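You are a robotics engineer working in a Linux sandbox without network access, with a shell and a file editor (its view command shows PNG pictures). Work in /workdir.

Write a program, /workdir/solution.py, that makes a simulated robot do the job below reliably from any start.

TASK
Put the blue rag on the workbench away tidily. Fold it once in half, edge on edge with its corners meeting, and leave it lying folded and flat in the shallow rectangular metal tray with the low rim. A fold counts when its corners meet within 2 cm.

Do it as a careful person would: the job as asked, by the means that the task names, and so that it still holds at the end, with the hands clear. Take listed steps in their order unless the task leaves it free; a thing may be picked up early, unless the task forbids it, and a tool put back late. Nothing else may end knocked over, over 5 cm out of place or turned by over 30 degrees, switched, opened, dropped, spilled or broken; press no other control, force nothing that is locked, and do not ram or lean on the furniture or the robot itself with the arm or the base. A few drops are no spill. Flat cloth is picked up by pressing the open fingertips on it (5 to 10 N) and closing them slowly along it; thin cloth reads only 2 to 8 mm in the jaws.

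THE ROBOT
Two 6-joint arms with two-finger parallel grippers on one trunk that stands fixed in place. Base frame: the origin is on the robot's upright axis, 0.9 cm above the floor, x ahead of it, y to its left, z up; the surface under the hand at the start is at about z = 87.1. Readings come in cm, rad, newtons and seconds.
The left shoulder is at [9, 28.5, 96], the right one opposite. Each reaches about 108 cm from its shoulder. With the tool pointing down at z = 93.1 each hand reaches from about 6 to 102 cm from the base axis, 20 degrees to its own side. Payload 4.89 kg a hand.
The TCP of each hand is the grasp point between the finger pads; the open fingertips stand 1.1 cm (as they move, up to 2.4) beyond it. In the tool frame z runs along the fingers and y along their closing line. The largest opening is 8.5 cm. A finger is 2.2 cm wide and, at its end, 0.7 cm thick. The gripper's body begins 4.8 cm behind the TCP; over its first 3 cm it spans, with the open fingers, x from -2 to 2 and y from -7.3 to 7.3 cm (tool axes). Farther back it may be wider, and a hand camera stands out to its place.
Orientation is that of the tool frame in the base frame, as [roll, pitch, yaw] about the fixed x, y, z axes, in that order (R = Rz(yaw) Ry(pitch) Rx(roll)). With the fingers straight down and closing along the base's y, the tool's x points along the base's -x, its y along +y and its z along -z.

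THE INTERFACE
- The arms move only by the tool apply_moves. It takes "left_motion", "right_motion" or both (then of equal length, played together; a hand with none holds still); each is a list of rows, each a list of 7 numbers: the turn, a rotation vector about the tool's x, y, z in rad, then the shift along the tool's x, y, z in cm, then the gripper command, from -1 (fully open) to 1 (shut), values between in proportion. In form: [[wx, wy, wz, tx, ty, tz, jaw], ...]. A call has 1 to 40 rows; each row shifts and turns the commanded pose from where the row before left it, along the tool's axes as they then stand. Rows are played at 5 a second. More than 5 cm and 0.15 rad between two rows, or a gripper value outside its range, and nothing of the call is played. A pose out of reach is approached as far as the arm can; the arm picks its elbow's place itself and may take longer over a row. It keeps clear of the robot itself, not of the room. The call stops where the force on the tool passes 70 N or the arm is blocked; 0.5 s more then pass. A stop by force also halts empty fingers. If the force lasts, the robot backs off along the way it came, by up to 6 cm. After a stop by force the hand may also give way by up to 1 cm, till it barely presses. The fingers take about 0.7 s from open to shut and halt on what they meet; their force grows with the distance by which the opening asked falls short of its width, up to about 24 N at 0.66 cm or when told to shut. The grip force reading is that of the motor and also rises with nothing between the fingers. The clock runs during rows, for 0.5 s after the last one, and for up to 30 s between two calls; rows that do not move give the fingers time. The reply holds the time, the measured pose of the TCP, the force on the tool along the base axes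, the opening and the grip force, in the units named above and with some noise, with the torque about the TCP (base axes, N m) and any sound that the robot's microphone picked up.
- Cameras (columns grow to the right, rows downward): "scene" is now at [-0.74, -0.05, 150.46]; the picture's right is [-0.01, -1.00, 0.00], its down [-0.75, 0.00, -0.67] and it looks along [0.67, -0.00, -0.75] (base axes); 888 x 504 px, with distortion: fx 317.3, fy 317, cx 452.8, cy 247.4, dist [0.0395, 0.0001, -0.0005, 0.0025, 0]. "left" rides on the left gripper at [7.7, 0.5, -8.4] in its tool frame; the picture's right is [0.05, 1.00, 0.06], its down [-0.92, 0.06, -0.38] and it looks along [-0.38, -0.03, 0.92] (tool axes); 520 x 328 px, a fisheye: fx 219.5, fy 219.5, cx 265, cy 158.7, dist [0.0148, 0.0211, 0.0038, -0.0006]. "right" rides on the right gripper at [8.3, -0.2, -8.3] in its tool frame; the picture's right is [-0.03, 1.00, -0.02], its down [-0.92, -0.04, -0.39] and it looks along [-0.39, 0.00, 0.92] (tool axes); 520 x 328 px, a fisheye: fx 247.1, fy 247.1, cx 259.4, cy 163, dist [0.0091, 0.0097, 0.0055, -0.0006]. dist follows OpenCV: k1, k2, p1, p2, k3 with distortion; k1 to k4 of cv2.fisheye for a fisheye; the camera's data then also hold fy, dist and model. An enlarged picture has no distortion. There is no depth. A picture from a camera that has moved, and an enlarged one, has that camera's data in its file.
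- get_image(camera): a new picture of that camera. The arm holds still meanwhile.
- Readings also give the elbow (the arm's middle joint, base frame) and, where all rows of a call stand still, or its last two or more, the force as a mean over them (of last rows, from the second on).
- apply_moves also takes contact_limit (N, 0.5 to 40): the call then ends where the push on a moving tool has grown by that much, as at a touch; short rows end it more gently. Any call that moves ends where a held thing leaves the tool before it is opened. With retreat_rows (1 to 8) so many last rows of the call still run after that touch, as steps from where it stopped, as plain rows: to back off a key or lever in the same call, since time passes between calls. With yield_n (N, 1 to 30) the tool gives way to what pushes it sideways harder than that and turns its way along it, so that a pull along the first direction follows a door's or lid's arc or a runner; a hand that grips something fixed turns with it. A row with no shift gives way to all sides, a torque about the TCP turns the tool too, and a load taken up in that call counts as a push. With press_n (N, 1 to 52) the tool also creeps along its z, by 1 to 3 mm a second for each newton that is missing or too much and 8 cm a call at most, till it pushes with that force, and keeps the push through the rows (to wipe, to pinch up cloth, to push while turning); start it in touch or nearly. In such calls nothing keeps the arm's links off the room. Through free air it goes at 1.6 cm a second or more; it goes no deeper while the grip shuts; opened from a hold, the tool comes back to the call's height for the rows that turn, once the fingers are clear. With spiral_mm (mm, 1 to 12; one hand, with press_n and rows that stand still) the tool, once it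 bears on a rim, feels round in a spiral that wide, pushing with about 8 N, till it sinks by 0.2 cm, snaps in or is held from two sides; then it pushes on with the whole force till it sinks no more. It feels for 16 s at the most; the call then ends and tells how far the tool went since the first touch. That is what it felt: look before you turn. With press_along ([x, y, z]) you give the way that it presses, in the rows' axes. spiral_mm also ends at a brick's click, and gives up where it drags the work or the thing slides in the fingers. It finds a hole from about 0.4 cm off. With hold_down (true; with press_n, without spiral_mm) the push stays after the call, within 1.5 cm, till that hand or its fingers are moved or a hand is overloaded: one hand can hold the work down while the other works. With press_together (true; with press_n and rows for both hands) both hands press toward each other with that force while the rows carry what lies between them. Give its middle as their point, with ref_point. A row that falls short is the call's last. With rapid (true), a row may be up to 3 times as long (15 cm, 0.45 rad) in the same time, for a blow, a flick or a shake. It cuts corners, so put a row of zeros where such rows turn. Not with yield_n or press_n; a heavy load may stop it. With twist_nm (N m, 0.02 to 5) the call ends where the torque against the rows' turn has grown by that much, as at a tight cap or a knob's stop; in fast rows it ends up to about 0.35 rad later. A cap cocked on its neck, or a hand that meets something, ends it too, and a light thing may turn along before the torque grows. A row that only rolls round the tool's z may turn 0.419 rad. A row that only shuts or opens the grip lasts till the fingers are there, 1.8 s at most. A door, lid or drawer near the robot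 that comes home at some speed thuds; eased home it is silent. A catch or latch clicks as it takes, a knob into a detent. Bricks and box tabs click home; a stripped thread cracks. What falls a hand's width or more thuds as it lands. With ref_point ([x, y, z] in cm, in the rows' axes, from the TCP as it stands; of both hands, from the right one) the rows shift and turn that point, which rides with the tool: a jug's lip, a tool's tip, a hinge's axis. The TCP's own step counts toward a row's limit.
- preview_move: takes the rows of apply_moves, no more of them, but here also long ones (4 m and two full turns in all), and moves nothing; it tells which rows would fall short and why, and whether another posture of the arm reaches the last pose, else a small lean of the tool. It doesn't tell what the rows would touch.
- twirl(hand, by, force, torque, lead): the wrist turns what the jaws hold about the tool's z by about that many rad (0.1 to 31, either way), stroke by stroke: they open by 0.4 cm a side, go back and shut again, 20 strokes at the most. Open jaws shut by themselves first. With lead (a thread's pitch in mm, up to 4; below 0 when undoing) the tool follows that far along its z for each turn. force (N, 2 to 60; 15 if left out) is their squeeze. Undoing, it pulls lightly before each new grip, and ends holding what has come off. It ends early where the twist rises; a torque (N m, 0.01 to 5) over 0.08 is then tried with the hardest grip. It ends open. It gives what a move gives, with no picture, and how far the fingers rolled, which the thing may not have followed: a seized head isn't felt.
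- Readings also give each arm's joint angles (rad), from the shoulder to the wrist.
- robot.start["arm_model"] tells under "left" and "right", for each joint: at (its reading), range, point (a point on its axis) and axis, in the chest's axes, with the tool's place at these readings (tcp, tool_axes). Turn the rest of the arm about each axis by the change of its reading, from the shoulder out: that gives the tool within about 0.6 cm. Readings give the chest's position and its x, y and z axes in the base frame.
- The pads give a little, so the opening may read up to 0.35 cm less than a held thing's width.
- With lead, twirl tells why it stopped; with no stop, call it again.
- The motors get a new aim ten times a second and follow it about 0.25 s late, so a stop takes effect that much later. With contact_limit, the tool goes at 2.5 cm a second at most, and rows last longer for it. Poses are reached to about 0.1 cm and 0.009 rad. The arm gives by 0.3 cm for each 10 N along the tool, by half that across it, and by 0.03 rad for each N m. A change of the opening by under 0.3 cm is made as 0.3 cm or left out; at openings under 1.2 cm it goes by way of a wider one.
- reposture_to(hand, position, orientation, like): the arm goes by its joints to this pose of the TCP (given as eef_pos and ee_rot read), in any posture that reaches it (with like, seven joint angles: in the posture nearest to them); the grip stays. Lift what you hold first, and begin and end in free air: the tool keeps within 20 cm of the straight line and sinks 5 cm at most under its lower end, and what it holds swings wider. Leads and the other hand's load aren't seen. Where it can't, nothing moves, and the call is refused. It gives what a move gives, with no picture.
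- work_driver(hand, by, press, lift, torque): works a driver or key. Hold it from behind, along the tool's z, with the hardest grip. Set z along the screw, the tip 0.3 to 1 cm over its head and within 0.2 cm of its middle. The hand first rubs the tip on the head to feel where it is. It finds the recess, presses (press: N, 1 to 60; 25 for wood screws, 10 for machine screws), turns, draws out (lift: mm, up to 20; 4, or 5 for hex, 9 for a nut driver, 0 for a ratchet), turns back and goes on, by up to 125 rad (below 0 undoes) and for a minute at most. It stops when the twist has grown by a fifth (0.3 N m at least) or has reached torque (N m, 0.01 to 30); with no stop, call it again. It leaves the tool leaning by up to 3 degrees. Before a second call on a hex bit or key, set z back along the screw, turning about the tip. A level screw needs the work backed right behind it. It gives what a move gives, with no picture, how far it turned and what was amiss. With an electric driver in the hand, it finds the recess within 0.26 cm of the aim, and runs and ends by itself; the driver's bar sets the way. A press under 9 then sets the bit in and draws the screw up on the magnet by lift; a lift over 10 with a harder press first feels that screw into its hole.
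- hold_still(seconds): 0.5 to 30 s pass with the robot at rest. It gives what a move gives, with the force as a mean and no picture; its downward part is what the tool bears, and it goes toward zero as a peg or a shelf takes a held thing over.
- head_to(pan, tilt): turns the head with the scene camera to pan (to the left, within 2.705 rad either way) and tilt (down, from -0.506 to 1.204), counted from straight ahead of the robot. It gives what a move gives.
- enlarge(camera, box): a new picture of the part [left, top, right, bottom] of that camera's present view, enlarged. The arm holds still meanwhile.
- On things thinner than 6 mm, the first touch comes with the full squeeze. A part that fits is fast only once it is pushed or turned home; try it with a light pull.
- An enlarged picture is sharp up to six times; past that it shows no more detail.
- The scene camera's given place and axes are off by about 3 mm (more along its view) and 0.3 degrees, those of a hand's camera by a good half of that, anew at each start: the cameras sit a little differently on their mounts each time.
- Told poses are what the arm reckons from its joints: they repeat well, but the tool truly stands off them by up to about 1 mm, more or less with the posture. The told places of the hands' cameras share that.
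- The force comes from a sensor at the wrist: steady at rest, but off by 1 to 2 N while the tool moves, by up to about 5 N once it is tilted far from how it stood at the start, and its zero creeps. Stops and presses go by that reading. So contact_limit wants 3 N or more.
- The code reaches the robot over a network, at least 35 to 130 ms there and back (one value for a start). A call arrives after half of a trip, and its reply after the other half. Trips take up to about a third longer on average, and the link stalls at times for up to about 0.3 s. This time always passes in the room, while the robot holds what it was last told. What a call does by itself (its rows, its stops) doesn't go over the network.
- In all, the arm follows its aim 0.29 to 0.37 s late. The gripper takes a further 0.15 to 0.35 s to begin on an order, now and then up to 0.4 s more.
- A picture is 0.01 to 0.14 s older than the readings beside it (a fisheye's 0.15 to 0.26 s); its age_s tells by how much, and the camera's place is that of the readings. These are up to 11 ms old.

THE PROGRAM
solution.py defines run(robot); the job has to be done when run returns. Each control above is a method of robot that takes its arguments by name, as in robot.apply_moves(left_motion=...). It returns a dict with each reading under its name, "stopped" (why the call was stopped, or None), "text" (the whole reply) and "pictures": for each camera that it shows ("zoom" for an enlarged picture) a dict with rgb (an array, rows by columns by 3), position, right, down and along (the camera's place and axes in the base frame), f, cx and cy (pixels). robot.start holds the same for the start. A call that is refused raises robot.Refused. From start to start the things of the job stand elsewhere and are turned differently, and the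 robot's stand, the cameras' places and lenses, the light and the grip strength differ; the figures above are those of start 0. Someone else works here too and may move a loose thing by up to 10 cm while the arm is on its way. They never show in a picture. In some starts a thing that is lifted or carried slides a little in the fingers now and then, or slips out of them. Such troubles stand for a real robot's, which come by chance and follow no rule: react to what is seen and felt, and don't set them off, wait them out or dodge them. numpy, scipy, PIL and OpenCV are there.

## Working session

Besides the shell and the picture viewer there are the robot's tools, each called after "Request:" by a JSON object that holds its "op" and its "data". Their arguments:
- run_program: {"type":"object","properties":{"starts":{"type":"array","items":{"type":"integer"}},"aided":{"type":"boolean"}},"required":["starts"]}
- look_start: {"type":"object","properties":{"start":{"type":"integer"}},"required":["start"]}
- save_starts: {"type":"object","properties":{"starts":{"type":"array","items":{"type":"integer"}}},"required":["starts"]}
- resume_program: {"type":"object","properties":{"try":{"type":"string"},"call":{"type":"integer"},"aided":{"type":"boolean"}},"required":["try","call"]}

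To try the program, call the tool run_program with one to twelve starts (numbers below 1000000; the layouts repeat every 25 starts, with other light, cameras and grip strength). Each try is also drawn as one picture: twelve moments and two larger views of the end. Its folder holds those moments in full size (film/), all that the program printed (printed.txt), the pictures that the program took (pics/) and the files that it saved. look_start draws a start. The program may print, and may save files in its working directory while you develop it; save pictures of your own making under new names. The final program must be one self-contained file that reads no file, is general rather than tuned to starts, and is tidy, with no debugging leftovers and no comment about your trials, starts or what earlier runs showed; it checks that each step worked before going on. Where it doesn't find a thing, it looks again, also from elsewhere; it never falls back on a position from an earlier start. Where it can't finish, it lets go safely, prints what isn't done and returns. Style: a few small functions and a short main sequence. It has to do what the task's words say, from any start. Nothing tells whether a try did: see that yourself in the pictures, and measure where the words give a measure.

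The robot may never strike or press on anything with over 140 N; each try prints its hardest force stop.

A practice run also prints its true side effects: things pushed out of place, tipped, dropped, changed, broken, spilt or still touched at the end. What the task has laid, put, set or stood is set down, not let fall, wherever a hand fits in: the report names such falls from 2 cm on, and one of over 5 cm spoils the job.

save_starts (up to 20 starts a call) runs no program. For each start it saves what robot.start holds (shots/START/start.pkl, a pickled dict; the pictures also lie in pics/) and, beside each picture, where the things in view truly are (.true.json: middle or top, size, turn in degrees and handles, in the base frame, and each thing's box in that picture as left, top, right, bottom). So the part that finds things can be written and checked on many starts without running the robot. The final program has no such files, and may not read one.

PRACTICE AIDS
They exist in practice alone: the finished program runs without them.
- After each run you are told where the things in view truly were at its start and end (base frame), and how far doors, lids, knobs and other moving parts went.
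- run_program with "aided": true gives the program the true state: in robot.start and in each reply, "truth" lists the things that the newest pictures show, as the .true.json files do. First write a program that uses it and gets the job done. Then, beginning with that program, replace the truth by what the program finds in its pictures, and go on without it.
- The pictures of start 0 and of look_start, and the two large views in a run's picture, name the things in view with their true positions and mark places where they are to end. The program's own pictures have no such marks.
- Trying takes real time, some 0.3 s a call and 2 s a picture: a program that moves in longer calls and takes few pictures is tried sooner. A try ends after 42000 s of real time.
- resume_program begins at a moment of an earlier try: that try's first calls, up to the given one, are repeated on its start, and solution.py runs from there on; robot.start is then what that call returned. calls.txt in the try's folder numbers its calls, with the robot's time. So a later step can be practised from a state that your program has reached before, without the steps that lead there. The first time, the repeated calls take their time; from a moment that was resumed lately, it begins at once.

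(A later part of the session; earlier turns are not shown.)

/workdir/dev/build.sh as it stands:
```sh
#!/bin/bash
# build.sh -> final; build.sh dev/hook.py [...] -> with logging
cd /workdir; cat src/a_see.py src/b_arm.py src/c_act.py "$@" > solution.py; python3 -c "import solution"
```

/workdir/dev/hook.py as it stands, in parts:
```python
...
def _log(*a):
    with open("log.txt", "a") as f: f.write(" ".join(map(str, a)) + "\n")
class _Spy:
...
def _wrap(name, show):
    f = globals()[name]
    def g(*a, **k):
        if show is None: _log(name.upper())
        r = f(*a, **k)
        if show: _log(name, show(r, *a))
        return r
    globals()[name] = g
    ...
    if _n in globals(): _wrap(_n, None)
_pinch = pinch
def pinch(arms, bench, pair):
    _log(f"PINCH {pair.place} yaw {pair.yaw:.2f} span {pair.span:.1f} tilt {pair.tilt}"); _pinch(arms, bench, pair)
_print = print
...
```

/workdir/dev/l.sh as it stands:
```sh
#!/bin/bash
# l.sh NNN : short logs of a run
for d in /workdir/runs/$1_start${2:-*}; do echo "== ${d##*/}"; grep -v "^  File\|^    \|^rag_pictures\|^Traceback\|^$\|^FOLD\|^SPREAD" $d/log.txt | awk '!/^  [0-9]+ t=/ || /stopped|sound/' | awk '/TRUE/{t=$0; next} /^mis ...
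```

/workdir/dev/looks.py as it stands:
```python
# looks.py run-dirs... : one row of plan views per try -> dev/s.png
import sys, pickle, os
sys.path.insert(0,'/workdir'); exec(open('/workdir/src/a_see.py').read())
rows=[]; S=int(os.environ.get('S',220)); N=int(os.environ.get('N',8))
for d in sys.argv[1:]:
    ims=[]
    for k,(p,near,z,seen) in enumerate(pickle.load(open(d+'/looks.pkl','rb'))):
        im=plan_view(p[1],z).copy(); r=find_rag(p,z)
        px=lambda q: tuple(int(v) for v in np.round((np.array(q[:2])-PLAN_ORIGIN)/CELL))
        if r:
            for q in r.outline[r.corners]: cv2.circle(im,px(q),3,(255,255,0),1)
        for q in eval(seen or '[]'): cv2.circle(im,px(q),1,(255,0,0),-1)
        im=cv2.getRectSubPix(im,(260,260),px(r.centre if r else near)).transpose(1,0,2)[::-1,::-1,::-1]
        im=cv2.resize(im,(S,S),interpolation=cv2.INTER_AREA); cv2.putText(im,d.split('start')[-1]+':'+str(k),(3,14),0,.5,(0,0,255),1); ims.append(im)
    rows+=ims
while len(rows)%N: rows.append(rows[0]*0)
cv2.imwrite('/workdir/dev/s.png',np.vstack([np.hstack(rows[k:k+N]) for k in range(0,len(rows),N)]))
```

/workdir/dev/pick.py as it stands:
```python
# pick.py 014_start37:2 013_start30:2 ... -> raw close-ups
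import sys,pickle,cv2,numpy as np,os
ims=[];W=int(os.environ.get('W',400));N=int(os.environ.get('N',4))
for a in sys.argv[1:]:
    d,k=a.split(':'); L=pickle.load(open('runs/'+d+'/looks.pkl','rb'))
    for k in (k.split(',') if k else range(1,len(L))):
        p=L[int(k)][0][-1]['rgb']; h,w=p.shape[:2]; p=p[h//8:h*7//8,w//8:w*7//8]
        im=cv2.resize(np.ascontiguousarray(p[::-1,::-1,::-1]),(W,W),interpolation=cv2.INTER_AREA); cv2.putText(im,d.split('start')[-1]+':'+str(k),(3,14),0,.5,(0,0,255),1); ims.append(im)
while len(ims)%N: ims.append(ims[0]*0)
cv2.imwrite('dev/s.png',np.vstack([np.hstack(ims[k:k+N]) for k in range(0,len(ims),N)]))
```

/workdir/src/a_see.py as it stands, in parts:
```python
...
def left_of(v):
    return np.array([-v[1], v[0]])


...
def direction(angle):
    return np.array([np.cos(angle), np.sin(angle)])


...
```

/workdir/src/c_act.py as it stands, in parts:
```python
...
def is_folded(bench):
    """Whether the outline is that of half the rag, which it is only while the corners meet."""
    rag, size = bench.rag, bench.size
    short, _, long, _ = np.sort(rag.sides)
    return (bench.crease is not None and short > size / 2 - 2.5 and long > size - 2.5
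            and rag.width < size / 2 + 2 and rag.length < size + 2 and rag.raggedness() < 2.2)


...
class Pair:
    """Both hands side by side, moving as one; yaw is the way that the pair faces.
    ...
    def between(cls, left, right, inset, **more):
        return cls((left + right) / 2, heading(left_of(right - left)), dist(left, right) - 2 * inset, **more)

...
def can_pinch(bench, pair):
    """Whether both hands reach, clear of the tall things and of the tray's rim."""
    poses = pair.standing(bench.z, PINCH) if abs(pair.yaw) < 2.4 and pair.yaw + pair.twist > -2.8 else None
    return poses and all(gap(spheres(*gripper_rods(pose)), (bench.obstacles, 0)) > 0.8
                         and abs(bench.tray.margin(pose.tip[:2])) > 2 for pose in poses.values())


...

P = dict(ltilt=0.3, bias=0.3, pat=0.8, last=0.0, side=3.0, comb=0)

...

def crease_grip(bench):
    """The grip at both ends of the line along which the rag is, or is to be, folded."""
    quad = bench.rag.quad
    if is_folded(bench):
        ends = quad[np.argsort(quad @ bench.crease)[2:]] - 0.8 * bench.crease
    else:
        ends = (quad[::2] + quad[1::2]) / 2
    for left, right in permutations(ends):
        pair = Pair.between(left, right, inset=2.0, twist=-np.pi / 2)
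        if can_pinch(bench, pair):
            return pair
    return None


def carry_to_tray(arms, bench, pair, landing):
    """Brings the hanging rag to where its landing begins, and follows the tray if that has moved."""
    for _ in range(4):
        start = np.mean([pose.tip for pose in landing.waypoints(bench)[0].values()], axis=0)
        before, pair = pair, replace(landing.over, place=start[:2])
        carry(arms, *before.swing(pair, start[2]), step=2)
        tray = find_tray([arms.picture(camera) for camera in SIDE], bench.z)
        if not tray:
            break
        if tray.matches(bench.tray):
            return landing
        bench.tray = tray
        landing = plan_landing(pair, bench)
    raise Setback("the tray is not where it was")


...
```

Request:
{"op": "run_program", "data": {"starts": [37,62,52,80,57,54], "aided": true}}

```text
start 37: the program ran to its end; ended at 121 s after 75 calls; force stops 0; side effects: none; picture: runs/015_start37/film.png
truly, at the start (base frame, cm): blue rag middle [78.7, 1.1, 87.6], its own corners [[66.2, -11.0, 87.5], [90.1, -11.3, 87.5], [90.2, 12.8, 87.5], [71.7, 6.4, 88.1]], 98% lying open; hatch lid pan top [68.2, -28.3, 87.5], turned -23.0 degrees; hatch lid pan middle [68.2, -28.3, 88.2], turned -23.0 degrees; rough welded bracket middle [77.3, 45.8, 88.0], turned 22.0 degrees
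truly, at the end (base frame, cm): blue rag middle [67.5, -28.5, 88.0], its own corners [[81.4, -28.2, 87.9], [80.6, -28.1, 88.0], [58.8, -19.2, 88.0], [59.1, -18.9, 87.9]], 51% lying open; hatch lid pan top [68.2, -28.3, 87.5], turned -23.0 degrees; hatch lid pan middle [68.2, -28.3, 88.2], turned -23.0 degrees
truly, parts that move: sanding disc turns from 0 (shut) to 360 (open) degrees: 0 at the start, 0 to 0 on the way, 0 at the end; parts scale tare button slides from 0 (shut) to 2 (open) mm: -0 at the start, -0 to -0 on the way, -0 at the end; sander switch turns from 0 (shut) to 36 (open) degrees: -0 at the start, -0 to -0 on the way, -0 at the end; right workbench drawer slides from 0 (shut) to 385 (open) mm: 0 at the start, 0 to 0 on the way, 0 at the end

start 62: the program ran to its end; ended at 138 s after 72 calls; force stops 0; side effects: none; picture: runs/015_start62/film.png
truly, at the start (base frame, cm): blue rag middle [78.7, 1.1, 87.6], its own corners [[66.2, -11.0, 87.5], [90.2, -11.3, 87.5], [90.2, 12.8, 87.5], [71.7, 6.4, 88.1]], 98% lying open; hatch lid pan top [68.2, -28.3, 87.5], turned -23.0 degrees; hatch lid pan middle [68.2, -28.3, 88.2], turned -23.0 degrees; rough welded bracket middle [77.3, 45.8, 88.0], turned 22.0 degrees; rough welded bracket middle [76.2, 57.5, 88.0], turned 62.0 degrees; sander switch middle [90.1, 44.6, 91.6], turned to -0.0 degrees (shut 0.0, open 36.0)
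truly, at the end (base frame, cm): blue rag middle [67.4, -29.0, 88.1], its own corners [[81.2, -29.3, 87.9], [80.1, -28.3, 87.9], [59.1, -18.8, 87.9], [59.0, -19.6, 87.9]], 53% lying open; hatch lid pan top [68.2, -28.3, 87.5], turned -23.0 degrees; hatch lid pan middle [68.2, -28.3, 88.2], turned -23.0 degrees
truly, parts that move: sander switch turns from 0 (shut) to 36 (open) degrees: -0 at the start, -0 to -0 on the way, -0 at the end; parts scale tare button slides from 0 (shut) to 2 (open) mm: -0 at the start, -0 to -0 on the way, -0 at the end; sanding disc turns from 0 (shut) to 360 (open) degrees: 0 at the start, 0 to 0 on the way, 0 at the end; right workbench drawer slides from 0 (shut) to 385 (open) mm: 0 at the start, 0 to 0 on the way, 0 at the end

start 52: the program ran to its end; ended at 114 s after 67 calls; force stops 0; side effects: none; picture: runs/015_start52/film.png
truly, at the start (base frame, cm): blue rag middle [72.5, 2.1, 88.4], its own corners [[61.8, -9.9, 88.3], [85.6, -8.1, 88.3], [73.9, -0.9, 88.8], [61.1, 14.2, 88.3]], 80% lying open; hatch lid pan top [74.3, -24.0, 88.3], turned -11.0 degrees; rough welded bracket middle [71.9, 42.2, 88.8], turned -20.0 degrees; hatch lid pan middle [74.3, -24.0, 89.0], turned -11.0 degrees; rough welded bracket middle [63.0, 53.7, 88.8], turned -31.0 degrees; sander switch middle [80.1, 47.5, 92.4], turned to -0.0 degrees (shut 0.0, open 36.0); sanding disc middle [90.7, 48.6, 100.7], turned to 0.0 degrees (shut 0.0, open 360.0); parts scale tare button middle [93.2, 21.9, 90.1], slid to -0.0 (shut 0.0, open 0.2); right workbench drawer middle [77.7, 3.0, 74.3], slid to 0.0 (shut 0.0, open 38.5)
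truly, at the end (base frame, cm): blue rag middle [74.0, -24.5, 88.9], its own corners [[86.8, -21.5, 89.1], [64.0, -16.8, 89.1], [63.5, -16.7, 89.1], [86.8, -20.9, 88.7]], 53% lying open; hatch lid pan top [74.3, -24.0, 88.3], turned -11.0 degrees; hatch lid pan middle [74.3, -24.0, 89.0], turned -11.0 degrees; hand brush middle [99.4, -14.0, 92.1], turned 6.0 degrees
truly, parts that move: sander switch turns from 0 (shut) to 36 (open) degrees: -0 at the start, -0 to -0 on the way, -0 at the end; sanding disc turns from 0 (shut) to 360 (open) degrees: 0 at the start, 0 to 0 on the way, 0 at the end; parts scale tare button slides from 0 (shut) to 2 (open) mm: -0 at the start, -0 to -0 on the way, -0 at the end; right workbench drawer slides from 0 (shut) to 385 (open) mm: 0 at the start, 0 to 0 on the way, 0 at the end

start 80: the program ran to its end; ended at 120 s after 67 calls; force stops 0; side effects: none; picture: runs/015_start80/film.png
truly, at the start (base frame, cm): blue rag middle [75.7, 1.4, 88.6], its own corners [[65.4, -12.8, 88.5], [77.9, 4.0, 89.5], [87.2, 12.9, 88.5], [63.4, 11.3, 88.6]], 85% lying open; hatch lid pan top [68.8, -31.9, 88.6], turned 80.0 degrees; rough welded bracket middle [70.3, 39.2, 89.1], turned 55.0 degrees; hatch lid pan middle [68.8, -31.9, 89.2], turned 80.0 degrees; sander switch middle [83.6, 44.9, 92.7], turned to -0.0 degrees (shut 0.0, open 36.0); rough welded bracket middle [65.8, 56.3, 89.1], turned 47.0 degrees; sanding disc middle [94.1, 45.9, 100.9], turned to 0.0 degrees (shut 0.0, open 360.0); right workbench drawer middle [80.8, 0.3, 74.6], slid to 0.0 (shut 0.0, open 38.5)
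truly, at the end (base frame, cm): blue rag middle [68.4, -32.0, 89.2], its own corners [[65.0, -18.9, 89.7], [60.7, -42.2, 89.3], [60.6, -42.1, 89.2], [64.8, -19.3, 89.5]], 53% lying open; hatch lid pan top [68.8, -31.9, 88.6], turned 80.0 degrees; hatch lid pan middle [68.8, -31.9, 89.2], turned 80.0 degrees
truly, parts that move: sander switch turns from 0 (shut) to 36 (open) degrees: -0 at the start, -0 to -0 on the way, -0 at the end; sanding disc turns from 0 (shut) to 360 (open) degrees: 0 at the start, 0 to 0 on the way, 0 at the end; right workbench drawer slides from 0 (shut) to 385 (open) mm: 0 at the start, 0 to 0 on the way, 0 at the end; parts scale tare button slides from 0 (shut) to 2 (open) mm: -0 at the start, -0 to -0 on the way, -0 at the end

start 57: the program ran to its end; ended at 121 s after 67 calls; force stops 0; side effects: none; picture: runs/015_start57/film.png
truly, at the start (base frame, cm): blue rag middle [75.0, 11.3, 87.4], its own corners [[64.6, -1.9, 87.3], [88.3, 1.5, 87.3], [79.4, 11.0, 87.5], [62.5, 22.2, 87.4]], 86% lying open; hatch lid pan top [77.2, -22.4, 87.4], turned 3.0 degrees; rough welded bracket middle [66.4, 53.8, 87.8], turned 42.0 degrees; sander switch middle [78.2, 56.6, 91.5], turned to -0.0 degrees (shut 0.0, open 36.0); hatch lid pan middle [77.2, -22.4, 88.0], turned 3.0 degrees; rough welded bracket middle [61.5, 67.8, 87.8], turned -33.0 degrees; sanding disc middle [88.6, 58.6, 99.7], turned to 0.0 degrees (shut 0.0, open 360.0)
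truly, at the end (base frame, cm): blue rag middle [76.3, -22.9, 87.9], its own corners [[87.6, -16.1, 88.0], [64.7, -18.5, 89.2], [63.9, -18.8, 87.9], [87.5, -16.1, 87.7]], 51% lying open; hatch lid pan top [77.2, -22.4, 87.4], turned 3.0 degrees; hatch lid pan middle [77.2, -22.4, 88.0], turned 3.0 degrees; hand brush middle [103.4, -11.9, 91.1], turned 10.0 degrees
truly, parts that move: sander switch turns from 0 (shut) to 36 (open) degrees: -0 at the start, -0 to -0 on the way, -0 at the end; sanding disc turns from 0 (shut) to 360 (open) degrees: 0 at the start, 0 to 0 on the way, 0 at the end; parts scale tare button slides from 0 (shut) to 2 (open) mm: -0 at the start, -0 to -0 on the way, -0 at the end; right workbench drawer slides from 0 (shut) to 385 (open) mm: 0 at the start, 0 to 0 on the way, 0 at the end

start 54: the program ran to its end; ended at 154 s after 87 calls; force stops 0; side effects: none; picture: runs/015_start54/film.png
truly, at the start (base frame, cm): blue rag middle [73.4, -2.1, 87.8], its own corners [[62.1, -14.2, 87.5], [80.1, -15.6, 87.5], [85.8, 7.7, 87.5], [62.2, 10.0, 87.6]], 92% lying open; hatch lid pan top [75.2, -28.1, 87.6], turned 7.0 degrees; hatch lid pan middle [75.2, -28.1, 88.3], turned 7.0 degrees; rough welded bracket middle [74.3, 38.5, 88.1], turned 31.0 degrees; sander switch middle [83.8, 42.2, 91.7], turned to -0.0 degrees (shut 0.0, open 36.0); parts scale tare button middle [92.5, 20.9, 89.4], slid to -0.0 (shut 0.0, open 0.2); rough welded bracket middle [66.2, 55.2, 88.1], turned -12.0 degrees; sanding disc middle [94.4, 42.7, 100.0], turned to 0.0 degrees (shut 0.0, open 360.0)
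truly, at the end (base frame, cm): blue rag middle [74.5, -28.5, 88.3], its own corners [[86.5, -21.5, 87.9], [85.0, -21.4, 88.4], [62.0, -24.6, 88.1], [62.9, -24.3, 88.2]], 51% lying open; hatch lid pan top [75.2, -28.1, 87.6], turned 7.0 degrees; hatch lid pan middle [75.2, -28.1, 88.3], turned 7.0 degrees; hand brush middle [99.5, -20.4, 91.3], turned 2.0 degrees
truly, parts that move: sander switch turns from 0 (shut) to 36 (open) degrees: -0 at the start, -0 to -0 on the way, -0 at the end; parts scale tare button slides from 0 (shut) to 2 (open) mm: -0 at the start, -0 to -0 on the way, -0 at the end; sanding disc turns from 0 (shut) to 360 (open) degrees: 0 at the start, 0 to 0 on the way, 0 at the end; right workbench drawer slides from 0 (shut) to 385 (open) mm: 0 at the start, 0 to 0 on the way, 0 at the end
```

```bash
cd /workdir && dev/l.sh 015 | grep -v "^look\|^VAR\|^plan_l" | cut -c1-150; S=200 N=8 python3 dev/looks.py runs/015_start*
```

```text
== 015_start37
PINCH [88.7  0.5] yaw 0.00 span 17.2 tilt 0.35
  41 TRUE [[64.6, -10.5, 87.5], [88.3, -11.6, 87.5], [89.4, 11.7, 87.5], [66.0, 13.6, 87.5]] h0.5 1.0 MEET [23.7 23.5]
PINCH [77.3  0.6] yaw -0.05 span 19.1 tilt 0.0
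  61 TRUE [[81.4, -28.2, 87.9], [80.6, -28.1, 88.0], [58.8, -19.2, 88.0], [59.1, -18.9, 87.9]] h1.6 0.5 MEET [0.8 0.4]
misfit 0.0 0.0 3.5 0.0 tray None None 0.43 0.70 0.68 0.60 0.67
== 015_start52
PINCH [73.6 -8. ] yaw -1.49 span 17.1 tilt 0.35
  33 TRUE [[83.6, -9.8, 88.4], [83.3, 13.4, 88.3], [59.7, 13.3, 88.3], [59.8, -10.2, 88.3]] h0.7 1.0 MEET [23.2 23.5]
PINCH [71.8  1.6] yaw 0.01 span 18.7 tilt 0.0
  56 TRUE [[86.8, -21.5, 89.1], [64.0, -16.8, 89.1], [63.5, -16.7, 89.1], [86.8, -20.9, 88.7]] h1.1 0.53 MEET [0.5 0.7]
misfit 0.0 0.0 0.5 0.0 tray 0.67 0.70 0.69 0.51 0.71
== 015_start54
PINCH [63.5 -2.3] yaw -0.00 span 17.2 tilt 0.0
  31 TRUE [[59.0, -14.5, 87.6], [82.7, -14.0, 87.7], [81.7, 9.8, 87.5], [60.9, 3.2, 87.6]] h1.9 0.96 MEET [23.8 17.8]
PINCH [80.9 -2.3] yaw 0.04 span 16.9 tilt 0.35
  53 TRUE [[59.9, -15.0, 87.6], [83.1, -14.7, 87.7], [83.7, 8.7, 87.5], [60.1, 8.4, 87.5]] h1.2 0.99 MEET [23.2 23.6]
PINCH [71.8 -3.2] yaw -0.01 span 18.7 tilt 0.0
  76 TRUE [[86.5, -21.5, 87.9], [85.0, -21.4, 88.4], [62.0, -24.6, 88.1], [62.9, -24.3, 88.2]] h1.6 0.51 MEET [1.6 1. ]
misfit 2.5 1.8 0.0 0.0 1.0 0.0 tray 0.74 0.79 0.82 0.78 0.64 0.78
== 015_start57
PINCH [76.2  0.8] yaw -1.43 span 17.4 tilt 0.35
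  33 TRUE [[85.1, -1.2, 87.3], [84.9, 21.8, 88.7], [61.9, 22.8, 87.3], [61.2, -0.8, 87.3]] h1.4 1.0 MEET [23.  23.6]
PINCH [73.5 10.4] yaw -0.02 span 18.7 tilt 0.0
  57 TRUE [[87.6, -16.1, 88.0], [64.7, -18.5, 89.2], [63.9, -18.8, 87.9], [87.5, -16.1, 87.7]] h1.5 0.51 MEET [1.6 0.3]
misfit 0.0 0.0 1.1 0.0 tray 0.66 0.77 0.71 0.64 0.71
== 015_start62
PINCH [88.9  0.3] yaw -0.01 span 17.7 tilt 0.35
  38 TRUE [[65.0, -10.7, 87.5], [88.5, -9.7, 88.2], [88.6, 13.6, 87.5], [64.9, 13.4, 87.4]] h0.9 1.0 MEET [23.5 23.7]
PINCH [76.8  1.2] yaw 0.01 span 19.0 tilt 0.0
  62 TRUE [[81.2, -29.3, 87.9], [80.1, -28.3, 87.9], [59.1, -18.8, 87.9], [59.0, -19.6, 87.9]] h1.4 0.53 MEET [1.5 0.8]
misfit 0.0 0.0 1.3 0.0 tray None None None None 0.50 0.69 0.63 0.59 0.65
== 015_start80
PINCH [75.2 11. ] yaw 1.64 span 17.3 tilt 0.35
  33 TRUE [[62.0, 12.2, 88.5], [62.1, -11.5, 88.5], [86.1, -11.3, 88.5], [86.2, 11.6, 88.6]] h0.8 1.0 MEET [23.7 22.9]
PINCH [73.7  0.2] yaw -0.01 span 19.0 tilt 0.0
  56 TRUE [[65.0, -18.9, 89.7], [60.7, -42.2, 89.3], [60.6, -42.1, 89.2], [64.8, -19.3, 89.5]] h0.7 0.52 MEET [0.2 0.5]
misfit 0.0 0.0 2.5 0.0 tray 0.76 0.56 0.54 0.65 0.57
```

```bash
cd /workdir
for s in 54 57; do sed -n '/^SPREAD/,$p' runs/015_start$s/log.txt | grep -v misfit| sed -n '/press_n/,$p' | head -15 | grep "TRUE\|{" | cut -c1-160; done; N=4 W=400 python3 dev/pick.py 015_start54:2 015_start57:2,3 015_start62:2
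```

```text
  25 t=22.1 n=11 {'press_n': 7} l[63.52, 4.83, 90.01] F[0.1 1.7 5.7] w0.6 g18.8 r[63.59, -9.47, 90.0] F[ 1.6 -0.8  5.4] w0.15 g68.2
  25 TRUE [[62.1, -11.2, 87.5], [83.5, -14.5, 87.6], [85.0, 9.4, 87.5], [62.2, 7.2, 87.6]] h2.3 0.89 MEET [23.9 18.4]
  26 TRUE [[76.8, -10.3, 110.5], [80.5, -13.7, 92.7], [79.5, 9.2, 92.9], [77.3, 3.8, 109.7]] h20.5 0.21 MEET [18.5 17.8]
  27 TRUE [[58.9, -11.3, 87.6], [82.4, -14.0, 87.8], [81.9, 10.0, 87.5], [60.9, 3.1, 87.5]] h2.0 0.91 MEET [24.  14.5]
  28 TRUE [[58.8, -11.2, 87.6], [82.3, -14.0, 87.8], [81.7, 10.1, 87.5], [60.8, 3.0, 87.5]] h2.0 0.9 MEET [24.1 14.3]
  29 t=36.5 n=7 {'contact_limit': 4} l[60.44, 4.58, 90.14] F[-0.3  0.1  2.2] w0.6 g19.4 r[60.43, -9.68, 90.09] F[ 0.6 -0.1 -0.2] w0.15 g67.7
  29 TRUE [[58.8, -11.4, 87.5], [82.3, -13.9, 87.8], [81.6, 10.1, 87.5], [60.8, 3.0, 87.5]] h1.8 0.91 MEET [24.  14.5]
  30 t=39.9 n=13 {'press_n': 5} l[60.44, 6.55, 89.97] F[-0.4  0.4  2.5] w3.93 g0.5 r[60.47, -11.64, 89.88] F[0.8 0.1 0.8] w3.93 g0.3
  30 TRUE [[59.0, -14.5, 87.5], [82.7, -14.0, 87.7], [81.6, 9.9, 87.5], [60.9, 3.0, 87.5]] h1.8 0.96 MEET [23.9 17.6]
  31 TRUE [[59.0, -14.5, 87.6], [82.7, -14.0, 87.7], [81.7, 9.8, 87.5], [60.9, 3.2, 87.6]] h1.9 0.96 MEET [23.8 17.8]
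  25 t=24.3 n=11 {'press_n': 7} l[83.38, 2.77, 89.98] F[0.9 1.2 7.2] w0.32 g6.8 r[68.99, 0.28, 89.9] F[-1.  -0.4  7.7] w0.17 g58.5
  25 TRUE [[67.5, -1.5, 87.3], [85.6, 0.9, 87.3], [79.3, 10.8, 87.5], [62.5, 21.5, 87.4]] h2.4 0.78 MEET [11.7 23.5]
  26 TRUE [[52.4, 1.6, 111.4], [54.5, 17.4, 110.4], [52.5, 22.7, 93.3], [48.8, 0.6, 92.2]] h21.2 0.22 MEET [18.  19.6]
  27 TRUE [[50.3, 2.2, 111.4], [49.5, 18.1, 110.5], [46.8, 23.1, 93.4], [47.4, 0.7, 92.2]] h21.3 0.22 MEET [18.  19.5]
  28 TRUE [[82.7, 2.3, 88.7], [81.6, 18.5, 88.1], [60.0, 23.3, 87.3], [59.3, -0.5, 87.3]] h4.2 0.89 MEET [16.2 23.8]
  29 TRUE [[85.4, 1.9, 87.4], [83.3, 19.7, 87.7], [62.2, 23.6, 87.3], [61.4, -0.2, 87.3]] h2.1 0.91 MEET [17.9 23.8]
  30 TRUE [[85.4, 1.9, 87.5], [83.3, 19.7, 87.7], [62.2, 23.6, 87.3], [61.4, -0.2, 87.3]] h2.1 0.91 MEET [17.9 23.8]
  31 t=47.0 n=7 {'contact_limit': 4} l[83.0, 17.64, 90.04] F[-0.3 -0.2  1.2] w0.21 g59.0 r[82.98, 3.24, 90.0] F[ 0.1 -0.2  0.3] w0.17 g58.8
  31 TRUE [[85.3, 1.8, 87.3], [83.5, 19.7, 87.7], [62.4, 23.7, 87.3], [61.4, -0.1, 87.3]] h1.9 0.91 MEET [18.  23.8]
  32 t=50.3 n=13 {'press_n': 5} l[83.01, 19.46, 89.8] F[-0.5 -2.3  3.8] w3.95 g0.4 r[83.17, 1.42, 89.77] F[-1.   3.4  4.4] w3.99 g1.9
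```

View /workdir/dev/s.png

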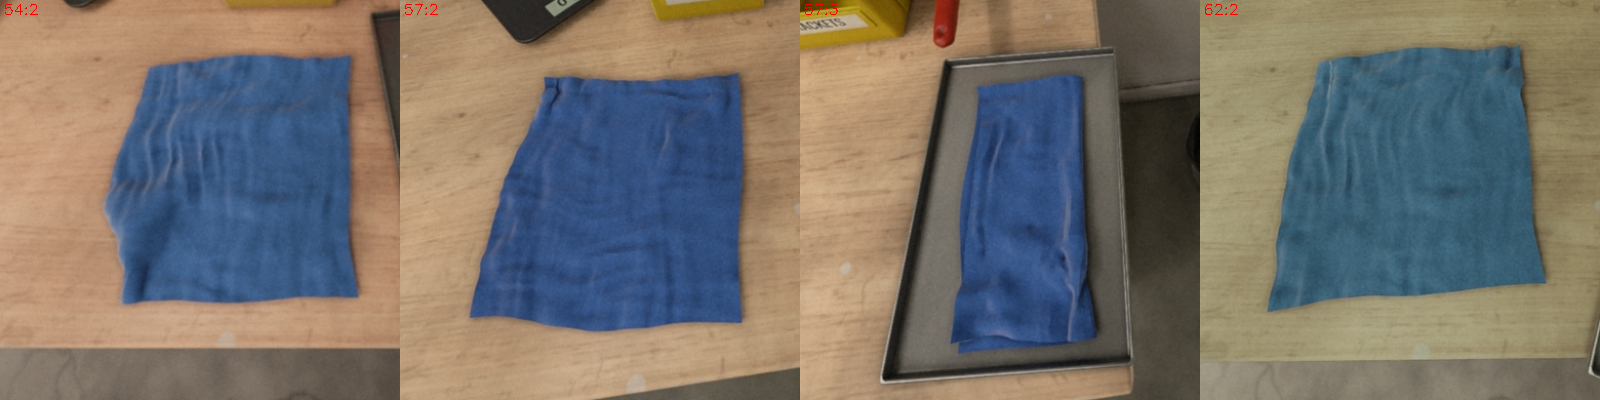

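```bash
cd /workdir && python3 - <<'E'
s=open('src/c_act.py').read()
a=s.index('def crease_grip'); b=s.index('def carry_to_tray')
s=s[:a]+'''def crease_grip(bench):
    """A grip at both ends of the line along which the rag is, or can be, folded; or None."""
    quad = bench.rag.quad
    if is_folded(bench):
        lines = [quad[np.argsort(quad @ bench.crease)[2:]] - 0.8 * bench.crease]
    else:
        middles = (quad + np.roll(quad, -1, axis=0)) / 2
        lines = [middles[::2], middles[1::2]][::-1 if bench.spreads or P["xmid"] else 1]
    pairs = (Pair.between(*ends, inset=2.0, twist=-np.pi / 2) for line in lines for ends in permutations(line))
    return next((pair for pair in pairs if can_pinch(bench, pair)), None)


'''+s[b:]
s=s.replace("side=3.0, comb=0","side=2.6, comb=0, xmid=0")
open('src/c_act.py','w').write(s)
s=open('dev/hook.py').read()
s=s.replace('''_pinch = pinch
def pinch(arms, bench, pair):
''','''_pinch = pinch; _st = {}
_fit = fold_into_tray
def fold_into_tray(arms, bench, pair):
    _fit(arms, bench, pair)
    if arms.robot.seen:
        C0, p = _st["C"], _st["pair"]; C1 = np.array(eval(arms.robot.seen)); way = _st["way"]
        a = (C0[:, :2] - p.place) @ direction(p.yaw); l = (C0[:, :2] - p.place) @ left_of(direction(p.yaw)); out = []
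        for sd in (1, -1):
            top, under = np.argmax(sd * l - way * a), np.argmax(sd * l + way * a); d = C1[top] - C1[under]
            out.append(np.array([abs(a[top]) - abs(a[under]), -d[:2] @ bench.crease, d[:2] @ left_of(bench.crease) * way * sd, d[2], np.linalg.norm(d)]))
        _log(f"STAT yaw {p.yaw:.1f} way {way} aside {_st['aside']} spreads {bench.spreads} L", out[0], "R", out[1])
_wrap("plan_landing", lambda r, *a: _st.update(way=r.way, aside=r.aside) or "")
def pinch(arms, bench, pair):
    _st.update(pair=pair, C=np.array(eval(arms.robot.seen or "[]")))
''')
open('dev/hook.py','w').write(s)
E
cat > dev/var.py <<'E'

VAR = {0: dict(far=1), 4: dict(far=1), 3: dict(xmid=1), 8: dict(xmid=1), 11: dict(xmid=1)}
_is_open, _edge_grips = is_open, edge_grips
def is_open(b): return _is_open(b) and not (P.get("far") and b.spreads == 0)
def edge_grips(*a): return [g for g in _edge_grips(*a) if not P.get("far") or g[2] < 0]
E
cat > dev/st.sh <<'E'
#!/bin/bash
# st.sh NNN: per end [planned top-under, across top-under, along (neg = top shorter), dz, distance]
for d in /workdir/runs/$1_start${2:-*}; do f=$d/log.txt; echo "${d##*_start} $(grep STAT $f | cut -c6- | tr -s ' ') $(grep TRUE $f | tail -1 | grep -o ' h[0-9.]*') $(grep '^look' $f | tail -1 | grep -o 'box.*rag[0-9.]*\|margin [-0-9.]*' | tr '\n' ' ') $(grep PRINT $f | tr '\n' ' ')"; done
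E
chmod +x dev/st.sh; python3 dev/dry.py | sed 's/\[.*\]//'; dev/build.sh dev/hook.py dev/var.py
```

```text
0 1126  ok yaw 1.52 way -1 aside 6.0 cost 1.03 t1.7 223 -0.2 0.5 4.0
2 1242  ok yaw 1.38 way -1 aside 6.0 cost 0.96 t1.6 215 -0.1 0.5 4.0
3 925  ok yaw 1.62 way -1 aside 4.5 cost 0.87 t1.9 222 -0.2 0.5 4.5
4 2161  ok yaw 1.69 way -1 aside 4.5 cost 1.15 t2.0 220 -0.3 0.5 4.7
5 1674  ok yaw -0.17 way 1 aside 0.0 cost 0.48 t1.5 235 -0.2 0.5 3.6
6 1347  ok yaw 0.28 way 1 aside 0.0 cost 0.47 t1.6 225 -0.3 0.52 4.0
7 1236  ok yaw 1.62 way -1 aside 1.5 cost 0.68 t1.8 220 -0.3 0.5 4.5
10 1054  ok yaw 1.69 way -1 aside 3.0 cost 1.14 t1.9 222 -0.3 0.6 4.9
1 1533  ok yaw 1.40 way -1 aside 4.5 cost 1.09 t1.9 218 -0.1 0.5 4.4
8 814  ok yaw 1.75 way -1 aside 4.5 cost 0.97 t2.1 222 -0.2 0.59 5.0
12 1197  ok yaw 1.17 way -1 aside 0.0 cost 0.21 t1.1 239 -0.3 0.35 3.1
```

Request:
{"op": "run_program", "data": {"starts": [75,79,87,77,60,53,58,86,84,51], "aided": true}}

```text
start 75: the program ran to its end; ended at 108 s after 66 calls; force stops 0; side effects: none; picture: runs/016_start75/film.png
truly, at the start (base frame, cm): blue rag middle [72.2, 10.3, 87.1], its own corners [[61.4, -3.4, 87.1], [85.2, -0.8, 87.2], [82.7, 23.3, 87.1], [58.9, 20.6, 87.2]], 100% lying open; hatch lid pan top [75.8, -22.5, 87.2], turned -3.0 degrees; rough welded bracket middle [59.8, 48.4, 87.7], turned 4.0 degrees; hatch lid pan middle [75.8, -22.5, 87.9], turned -3.0 degrees; rough welded bracket middle [66.5, 67.4, 87.7], turned 44.0 degrees; sanding disc middle [88.3, 56.2, 99.6], turned to 0.0 degrees (shut 0.0, open 360.0)
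truly, at the end (base frame, cm): blue rag middle [75.7, -22.7, 87.7], its own corners [[63.3, -16.5, 87.5], [87.0, -17.5, 87.5], [88.2, -18.2, 87.5], [64.5, -15.8, 87.7]], 54% lying open; hatch lid pan top [75.8, -22.5, 87.2], turned -3.0 degrees; hatch lid pan middle [75.8, -22.5, 87.9], turned -3.0 degrees; hand brush middle [99.7, -14.1, 90.9], turned 7.0 degrees; parts bin middle [100.4, 1.1, 93.3], turned -90.0 degrees
truly, parts that move: sanding disc turns from 0 (shut) to 360 (open) degrees: 0 at the start, 0 to 0 on the way, 0 at the end; sander switch turns from 0 (shut) to 36 (open) degrees: -0 at the start, -0 to -0 on the way, -0 at the end; parts scale tare button slides from 0 (shut) to 2 (open) mm: -0 at the start, -0 to -0 on the way, -0 at the end; right workbench drawer slides from 0 (shut) to 385 (open) mm: 0 at the start, 0 to 0 on the way, 0 at the end

start 79: the program ran to its end; ended at 362 s after 226 calls; force stops 0; side effects: none; picture: runs/016_start79/film.png
truly, at the start (base frame, cm): blue rag middle [73.4, -2.1, 87.8], its own corners [[62.1, -14.3, 87.5], [80.1, -15.7, 87.5], [85.8, 7.6, 87.5], [62.2, 9.9, 87.6]], 92% lying open; hatch lid pan top [75.2, -28.2, 87.6], turned 7.0 degrees; rough welded bracket middle [74.3, 38.4, 88.1], turned 31.0 degrees; hatch lid pan middle [75.2, -28.2, 88.3], turned 7.0 degrees; rough welded bracket middle [66.3, 55.1, 88.1], turned -12.0 degrees; sander switch middle [83.9, 42.2, 91.7], turned to -0.0 degrees (shut 0.0, open 36.0)
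truly, at the end (base frame, cm): blue rag middle [79.3, -2.0, 88.1], its own corners [[80.6, 6.4, 87.5], [71.4, -11.6, 87.5], [77.1, -15.1, 88.0], [79.1, 2.9, 87.5]], 48% lying open; hatch lid pan top [75.2, -28.2, 87.6], turned 7.0 degrees; parts scale tare button middle [92.6, 20.9, 89.4], slid to -0.0 (shut 0.0, open 0.2); hatch lid pan middle [75.2, -28.2, 88.3], turned 7.0 degrees; parts bin middle [101.7, -4.8, 93.7], turned -90.0 degrees; hand brush middle [99.5, -20.5, 91.3], turned 2.0 degrees; parts scale middle [102.6, 19.3, 88.4], turned -132.0 degrees; right workbench drawer middle [78.8, -2.2, 73.6], slid to 0.0 (shut 0.0, open 38.5); rough welded bracket middle [74.3, 38.4, 88.1], turned 31.0 degrees; sanding disc middle [94.4, 42.6, 100.0], turned to 0.0 degrees (shut 0.0, open 360.0)
truly, parts that move: sander switch turns from 0 (shut) to 36 (open) degrees: -0 at the start, -0 to -0 on the way, -0 at the end; parts scale tare button slides from 0 (shut) to 2 (open) mm: -0 at the start, -0 to -0 on the way, -0 at the end; sanding disc turns from 0 (shut) to 360 (open) degrees: 0 at the start, 0 to 0 on the way, 0 at the end; right workbench drawer slides from 0 (shut) to 385 (open) mm: 0 at the start, 0 to 0 on the way, 0 at the end
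Setback: the tray is not where it was

start 87: the program ran to its end; ended at 128 s after 72 calls; force stops 0; side effects: none; picture: runs/016_start87/film.png
truly, at the start (base frame, cm): blue rag middle [78.7, 1.1, 87.6], its own corners [[66.2, -11.0, 87.5], [90.2, -11.3, 87.5], [90.2, 12.8, 87.5], [71.7, 6.4, 88.1]], 98% lying open; hatch lid pan top [68.2, -28.3, 87.5], turned -23.0 degrees; rough welded bracket middle [77.3, 45.8, 88.0], turned 22.0 degrees; sander switch middle [90.1, 44.6, 91.6], turned to -0.0 degrees (shut 0.0, open 36.0); rough welded bracket middle [76.2, 57.5, 88.0], turned 62.0 degrees; hatch lid pan middle [68.2, -28.3, 88.2], turned -23.0 degrees; sanding disc middle [100.6, 44.7, 99.9], turned to 0.0 degrees (shut 0.0, open 360.0)
truly, at the end (base frame, cm): blue rag middle [67.9, -28.7, 88.2], its own corners [[58.6, -19.0, 87.9], [80.3, -28.6, 87.9], [81.1, -28.4, 87.9], [59.7, -18.3, 87.8]], 52% lying open; hatch lid pan top [68.2, -28.3, 87.5], turned -23.0 degrees; hatch lid pan middle [68.2, -28.3, 88.2], turned -23.0 degrees
truly, parts that move: sander switch turns from 0 (shut) to 36 (open) degrees: -0 at the start, -0 to -0 on the way, -0 at the end; sanding disc turns from 0 (shut) to 360 (open) degrees: 0 at the start, 0 to 0 on the way, 0 at the end; parts scale tare button slides from 0 (shut) to 2 (open) mm: -0 at the start, -0 to -0 on the way, -0 at the end; right workbench drawer slides from 0 (shut) to 385 (open) mm: 0 at the start, 0 to 0 on the way, 0 at the end

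start 77: the program ran to its end; ended at 167 s after 88 calls; force stops 0; side effects: none; picture: runs/016_start77/film.png
truly, at the start (base frame, cm): blue rag middle [72.5, 2.1, 88.4], its own corners [[61.8, -9.9, 88.3], [85.6, -8.1, 88.3], [73.9, -0.9, 88.8], [61.1, 14.2, 88.3]], 80% lying open; hatch lid pan top [74.3, -24.0, 88.3], turned -11.0 degrees; hatch lid pan middle [74.3, -24.0, 89.0], turned -11.0 degrees; rough welded bracket middle [71.9, 42.2, 88.8], turned -20.0 degrees; rough welded bracket middle [63.0, 53.7, 88.8], turned -31.0 degrees; sander switch middle [80.1, 47.5, 92.4], turned to -0.0 degrees (shut 0.0, open 36.0)
truly, at the end (base frame, cm): blue rag middle [74.4, -24.7, 88.8], its own corners [[63.3, -16.9, 89.1], [63.6, -16.8, 88.8], [86.9, -21.9, 88.8], [86.5, -21.7, 88.9]], 50% lying open; hatch lid pan top [74.3, -24.0, 88.3], turned -11.0 degrees; hatch lid pan middle [74.3, -24.0, 89.0], turned -11.0 degrees; hand brush middle [99.4, -14.0, 92.1], turned 6.0 degrees
truly, parts that move: sander switch turns from 0 (shut) to 36 (open) degrees: -0 at the start, -0 to -0 on the way, -0 at the end; parts scale tare button slides from 0 (shut) to 2 (open) mm: -0 at the start, -0 to -0 on the way, -0 at the end; sanding disc turns from 0 (shut) to 360 (open) degrees: 0 at the start, 0 to 0 on the way, 0 at the end; right workbench drawer slides from 0 (shut) to 385 (open) mm: 0 at the start, 0 to 0 on the way, 0 at the end

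start 60: the program ran to its end; ended at 102 s after 70 calls; force stops 0; side effects: none; picture: runs/016_start60/film.png
truly, at the start (base frame, cm): blue rag middle [79.9, 8.3, 87.8], its own corners [[71.1, -7.0, 87.5], [93.9, 0.4, 87.5], [86.4, 23.1, 87.5], [67.3, 16.8, 87.6]], 93% lying open; hatch lid pan top [84.1, -25.2, 87.6], turned 7.0 degrees; rough welded bracket middle [67.1, 45.3, 88.1], turned 48.0 degrees; hatch lid pan middle [84.1, -25.2, 88.2], turned 7.0 degrees
truly, at the end (base frame, cm): blue rag middle [84.2, -25.9, 88.2], its own corners [[71.3, -22.8, 88.0], [94.7, -18.9, 87.9], [94.9, -17.8, 87.9], [71.9, -21.9, 88.6]], 53% lying open; hatch lid pan top [84.1, -25.2, 87.6], turned 7.0 degrees; hatch lid pan middle [84.1, -25.2, 88.2], turned 7.0 degrees; hand brush middle [108.1, -17.1, 91.3], turned 8.0 degrees
truly, parts that move: sanding disc turns from 0 (shut) to 360 (open) degrees: 0 at the start, 0 to 0 on the way, 0 at the end; sander switch turns from 0 (shut) to 36 (open) degrees: -0 at the start, -0 to -0 on the way, -0 at the end; parts scale tare button slides from 0 (shut) to 2 (open) mm: -0 at the start, -0 to -0 on the way, -0 at the end; right workbench drawer slides from 0 (shut) to 385 (open) mm: 0 at the start, 0 to 0 on the way, 0 at the end

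start 53: the program ran to its end; ended at 374 s after 220 calls; force stops 0; side effects: rag has a corner folded over; picture: runs/016_start53/film.png
truly, at the start (base frame, cm): blue rag middle [74.3, 13.7, 89.0], its own corners [[63.7, -0.2, 89.0], [87.4, 2.9, 89.1], [84.5, 26.9, 89.0], [60.8, 23.7, 89.1]], 100% lying open; hatch lid pan top [78.0, -17.4, 89.1], turned 3.0 degrees; rough welded bracket middle [67.9, 53.4, 89.6], turned -12.0 degrees; sander switch middle [79.0, 58.3, 93.2], turned to -0.0 degrees (shut 0.0, open 36.0); rough welded bracket middle [66.8, 67.5, 89.6], turned 13.0 degrees; hatch lid pan middle [78.0, -17.4, 89.8], turned 3.0 degrees; sanding disc middle [89.4, 59.9, 101.5], turned to 0.0 degrees (shut 0.0, open 360.0); parts scale tare button middle [96.8, 20.3, 90.9], slid to -0.0 (shut 0.0, open 0.2); right workbench drawer middle [78.9, 13.7, 75.1], slid to 0.0 (shut 0.0, open 38.5)
truly, at the end (base frame, cm): blue rag middle [76.5, 14.7, 89.4], its own corners [[84.1, 23.9, 89.0], [65.4, 12.5, 89.8], [83.9, 1.7, 89.8], [83.9, 24.5, 89.6]], 57% lying open; hatch lid pan top [78.0, -17.4, 89.1], turned 3.0 degrees; parts scale tare button middle [96.8, 20.3, 90.9], slid to -0.0 (shut 0.0, open 0.2); parts bin middle [105.6, 7.1, 95.2], turned -85.0 degrees; parts scale middle [104.2, 27.3, 89.9], turned -79.0 degrees; hatch lid pan middle [78.0, -17.4, 89.8], turned 3.0 degrees; hand brush middle [102.0, -7.4, 92.8], turned 9.0 degrees; right workbench drawer middle [78.9, 13.7, 75.1], slid to 0.0 (shut 0.0, open 38.5); sanding disc middle [89.4, 59.9, 101.5], turned to 0.0 degrees (shut 0.0, open 360.0)
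truly, parts that move: sander switch turns from 0 (shut) to 36 (open) degrees: -0 at the start, -0 to -0 on the way, -0 at the end; sanding disc turns from 0 (shut) to 360 (open) degrees: 0 at the start, 0 to 0 on the way, 0 at the end; parts scale tare button slides from 0 (shut) to 2 (open) mm: -0 at the start, -0 to -0 on the way, -0 at the end; right workbench drawer slides from 0 (shut) to 385 (open) mm: 0 at the start, 0 to 0 on the way, 0 at the end

start 58: the program ran to its end; ended at 97 s after 65 calls; force stops 0; side effects: none; picture: runs/016_start58/film.png
truly, at the start (base frame, cm): blue rag middle [78.8, 13.6, 88.1], its own corners [[68.2, -0.4, 88.1], [91.9, 2.7, 88.1], [89.0, 26.7, 88.1], [65.3, 23.7, 88.2]], 100% lying open; hatch lid pan top [83.1, -13.7, 88.2], turned 10.0 degrees; rough welded bracket middle [70.8, 51.0, 88.7], turned 75.0 degrees; hatch lid pan middle [83.1, -13.7, 88.8], turned 10.0 degrees; sander switch middle [83.6, 58.1, 92.3], turned to -0.0 degrees (shut 0.0, open 36.0); rough welded bracket middle [70.4, 67.2, 88.7], turned 46.0 degrees; sanding disc middle [94.1, 59.7, 100.5], turned to 0.0 degrees (shut 0.0, open 360.0)
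truly, at the end (base frame, cm): blue rag middle [83.5, -13.5, 88.7], its own corners [[70.2, -10.0, 88.6], [93.6, -5.5, 88.5], [94.4, -6.0, 88.5], [70.9, -10.0, 89.1]], 53% lying open; hatch lid pan top [83.1, -13.7, 88.2], turned 10.0 degrees; hatch lid pan middle [83.1, -13.7, 88.8], turned 10.0 degrees; hand brush middle [106.1, -3.5, 91.9], turned 8.0 degrees
truly, parts that move: sander switch turns from 0 (shut) to 36 (open) degrees: -0 at the start, -0 to -0 on the way, -0 at the end; sanding disc turns from 0 (shut) to 360 (open) degrees: 0 at the start, 0 to 0 on the way, 0 at the end; parts scale tare button slides from 0 (shut) to 2 (open) mm: -0 at the start, -0 to -0 on the way, -0 at the end; right workbench drawer slides from 0 (shut) to 385 (open) mm: 0 at the start, 0 to 0 on the way, 0 at the end

start 86: the program ran to its end; ended at 80 s after 44 calls; force stops 0; side effects: none; picture: runs/016_start86/film.png
truly, at the start (base frame, cm): blue rag middle [77.1, -0.1, 88.1], its own corners [[64.6, -12.4, 88.1], [88.5, -12.8, 88.1], [89.1, 11.4, 88.1], [65.2, 11.8, 88.1]], 100% lying open; hatch lid pan top [74.4, -27.6, 88.2], turned 6.0 degrees; hatch lid pan middle [74.4, -27.6, 88.8], turned 6.0 degrees; rough welded bracket middle [71.5, 41.5, 88.6], turned -2.0 degrees
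truly, at the end (base frame, cm): blue rag middle [74.9, -28.5, 88.6], its own corners [[61.3, -25.6, 88.5], [84.8, -21.1, 88.5], [86.5, -21.6, 88.5], [62.7, -23.2, 88.5]], 55% lying open; hatch lid pan top [74.4, -27.6, 88.2], turned 6.0 degrees; hatch lid pan middle [74.4, -27.6, 88.8], turned 6.0 degrees; hand brush middle [101.7, -19.8, 91.9], turned 0.0 degrees
truly, parts that move: sanding disc turns from 0 (shut) to 360 (open) degrees: 0 at the start, 0 to 0 on the way, 0 at the end; sander switch turns from 0 (shut) to 36 (open) degrees: -0 at the start, -0 to -0 on the way, -0 at the end; parts scale tare button slides from 0 (shut) to 2 (open) mm: -0 at the start, -0 to -0 on the way, -0 at the end; right workbench drawer slides from 0 (shut) to 385 (open) mm: 0 at the start, 0 to 0 on the way, 0 at the end

start 84: the program ran to its end; ended at 63 s after 44 calls; force stops 0; side effects: none; picture: runs/016_start84/film.png
truly, at the start (base frame, cm): blue rag middle [78.0, 1.3, 87.8], its own corners [[65.9, -11.3, 87.8], [89.8, -11.0, 87.8], [89.6, 13.2, 87.8], [65.7, 12.8, 87.8]], 100% lying open; hatch lid pan top [73.4, -28.9, 87.9], turned -79.0 degrees; rough welded bracket middle [70.4, 36.5, 88.3], turned 64.0 degrees; rough welded bracket middle [79.5, 51.2, 88.3], turned -23.0 degrees; sander switch middle [87.8, 45.0, 92.0], turned to -0.0 degrees (shut 0.0, open 36.0); sanding disc middle [98.4, 45.4, 100.2], turned to 0.0 degrees (shut 0.0, open 360.0); hatch lid pan middle [73.4, -28.9, 88.5], turned -79.0 degrees
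truly, at the end (base frame, cm): blue rag middle [72.7, -28.3, 88.4], its own corners [[69.4, -41.4, 88.4], [69.3, -41.7, 88.2], [64.4, -18.1, 88.5], [65.6, -17.5, 88.5]], 54% lying open; hatch lid pan top [73.4, -28.9, 87.9], turned -79.0 degrees; hatch lid pan middle [73.4, -28.9, 88.5], turned -79.0 degrees; hand brush middle [103.0, -24.7, 91.6], turned 2.0 degrees
truly, parts that move: sander switch turns from 0 (shut) to 36 (open) degrees: -0 at the start, -0 to -0 on the way, -0 at the end; sanding disc turns from 0 (shut) to 360 (open) degrees: 0 at the start, 0 to 0 on the way, 0 at the end; parts scale tare button slides from 0 (shut) to 2 (open) mm: -0 at the start, -0 to -0 on the way, -0 at the end; right workbench drawer slides from 0 (shut) to 385 (open) mm: 0 at the start, 0 to 0 on the way, 0 at the end

start 51: the program ran to its end; ended at 83 s after 44 calls; force stops 0; side effects: none; picture: runs/016_start51/film.png
truly, at the start (base frame, cm): blue rag middle [73.1, -4.6, 88.0], its own corners [[60.1, -16.3, 88.0], [83.9, -17.7, 88.0], [85.6, 6.4, 88.0], [61.7, 7.8, 88.1]], 100% lying open; hatch lid pan top [70.7, -35.1, 88.1], turned -10.0 degrees; rough welded bracket middle [66.9, 36.2, 88.6], turned -19.0 degrees; hatch lid pan middle [70.7, -35.1, 88.7], turned -10.0 degrees; rough welded bracket middle [77.5, 45.0, 88.6], turned 5.0 degrees; sander switch middle [86.2, 38.3, 92.2], turned to -0.0 degrees (shut 0.0, open 36.0); sanding disc middle [96.8, 37.9, 100.4], turned to 0.0 degrees (shut 0.0, open 360.0); hand brush middle [96.2, -31.0, 91.8], turned -2.0 degrees
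truly, at the end (base frame, cm): blue rag middle [70.4, -35.6, 88.5], its own corners [[83.8, -31.4, 88.4], [83.2, -31.8, 88.6], [59.3, -28.6, 88.4], [59.8, -28.5, 88.4]], 51% lying open; hatch lid pan top [70.7, -35.1, 88.1], turned -10.0 degrees; hatch lid pan middle [70.7, -35.1, 88.7], turned -10.0 degrees; hand brush middle [96.2, -31.0, 91.8], turned -2.0 degrees
truly, parts that move: sander switch turns from 0 (shut) to 36 (open) degrees: -0 at the start, -0 to -0 on the way, -0 at the end; sanding disc turns from 0 (shut) to 360 (open) degrees: 0 at the start, 0 to 0 on the way, 0 at the end; parts scale tare button slides from 0 (shut) to 2 (open) mm: -0 at the start, -0 to -0 on the way, -0 at the end; right workbench drawer slides from 0 (shut) to 385 (open) mm: 0 at the start, 0 to 0 on the way, 0 at the end
```

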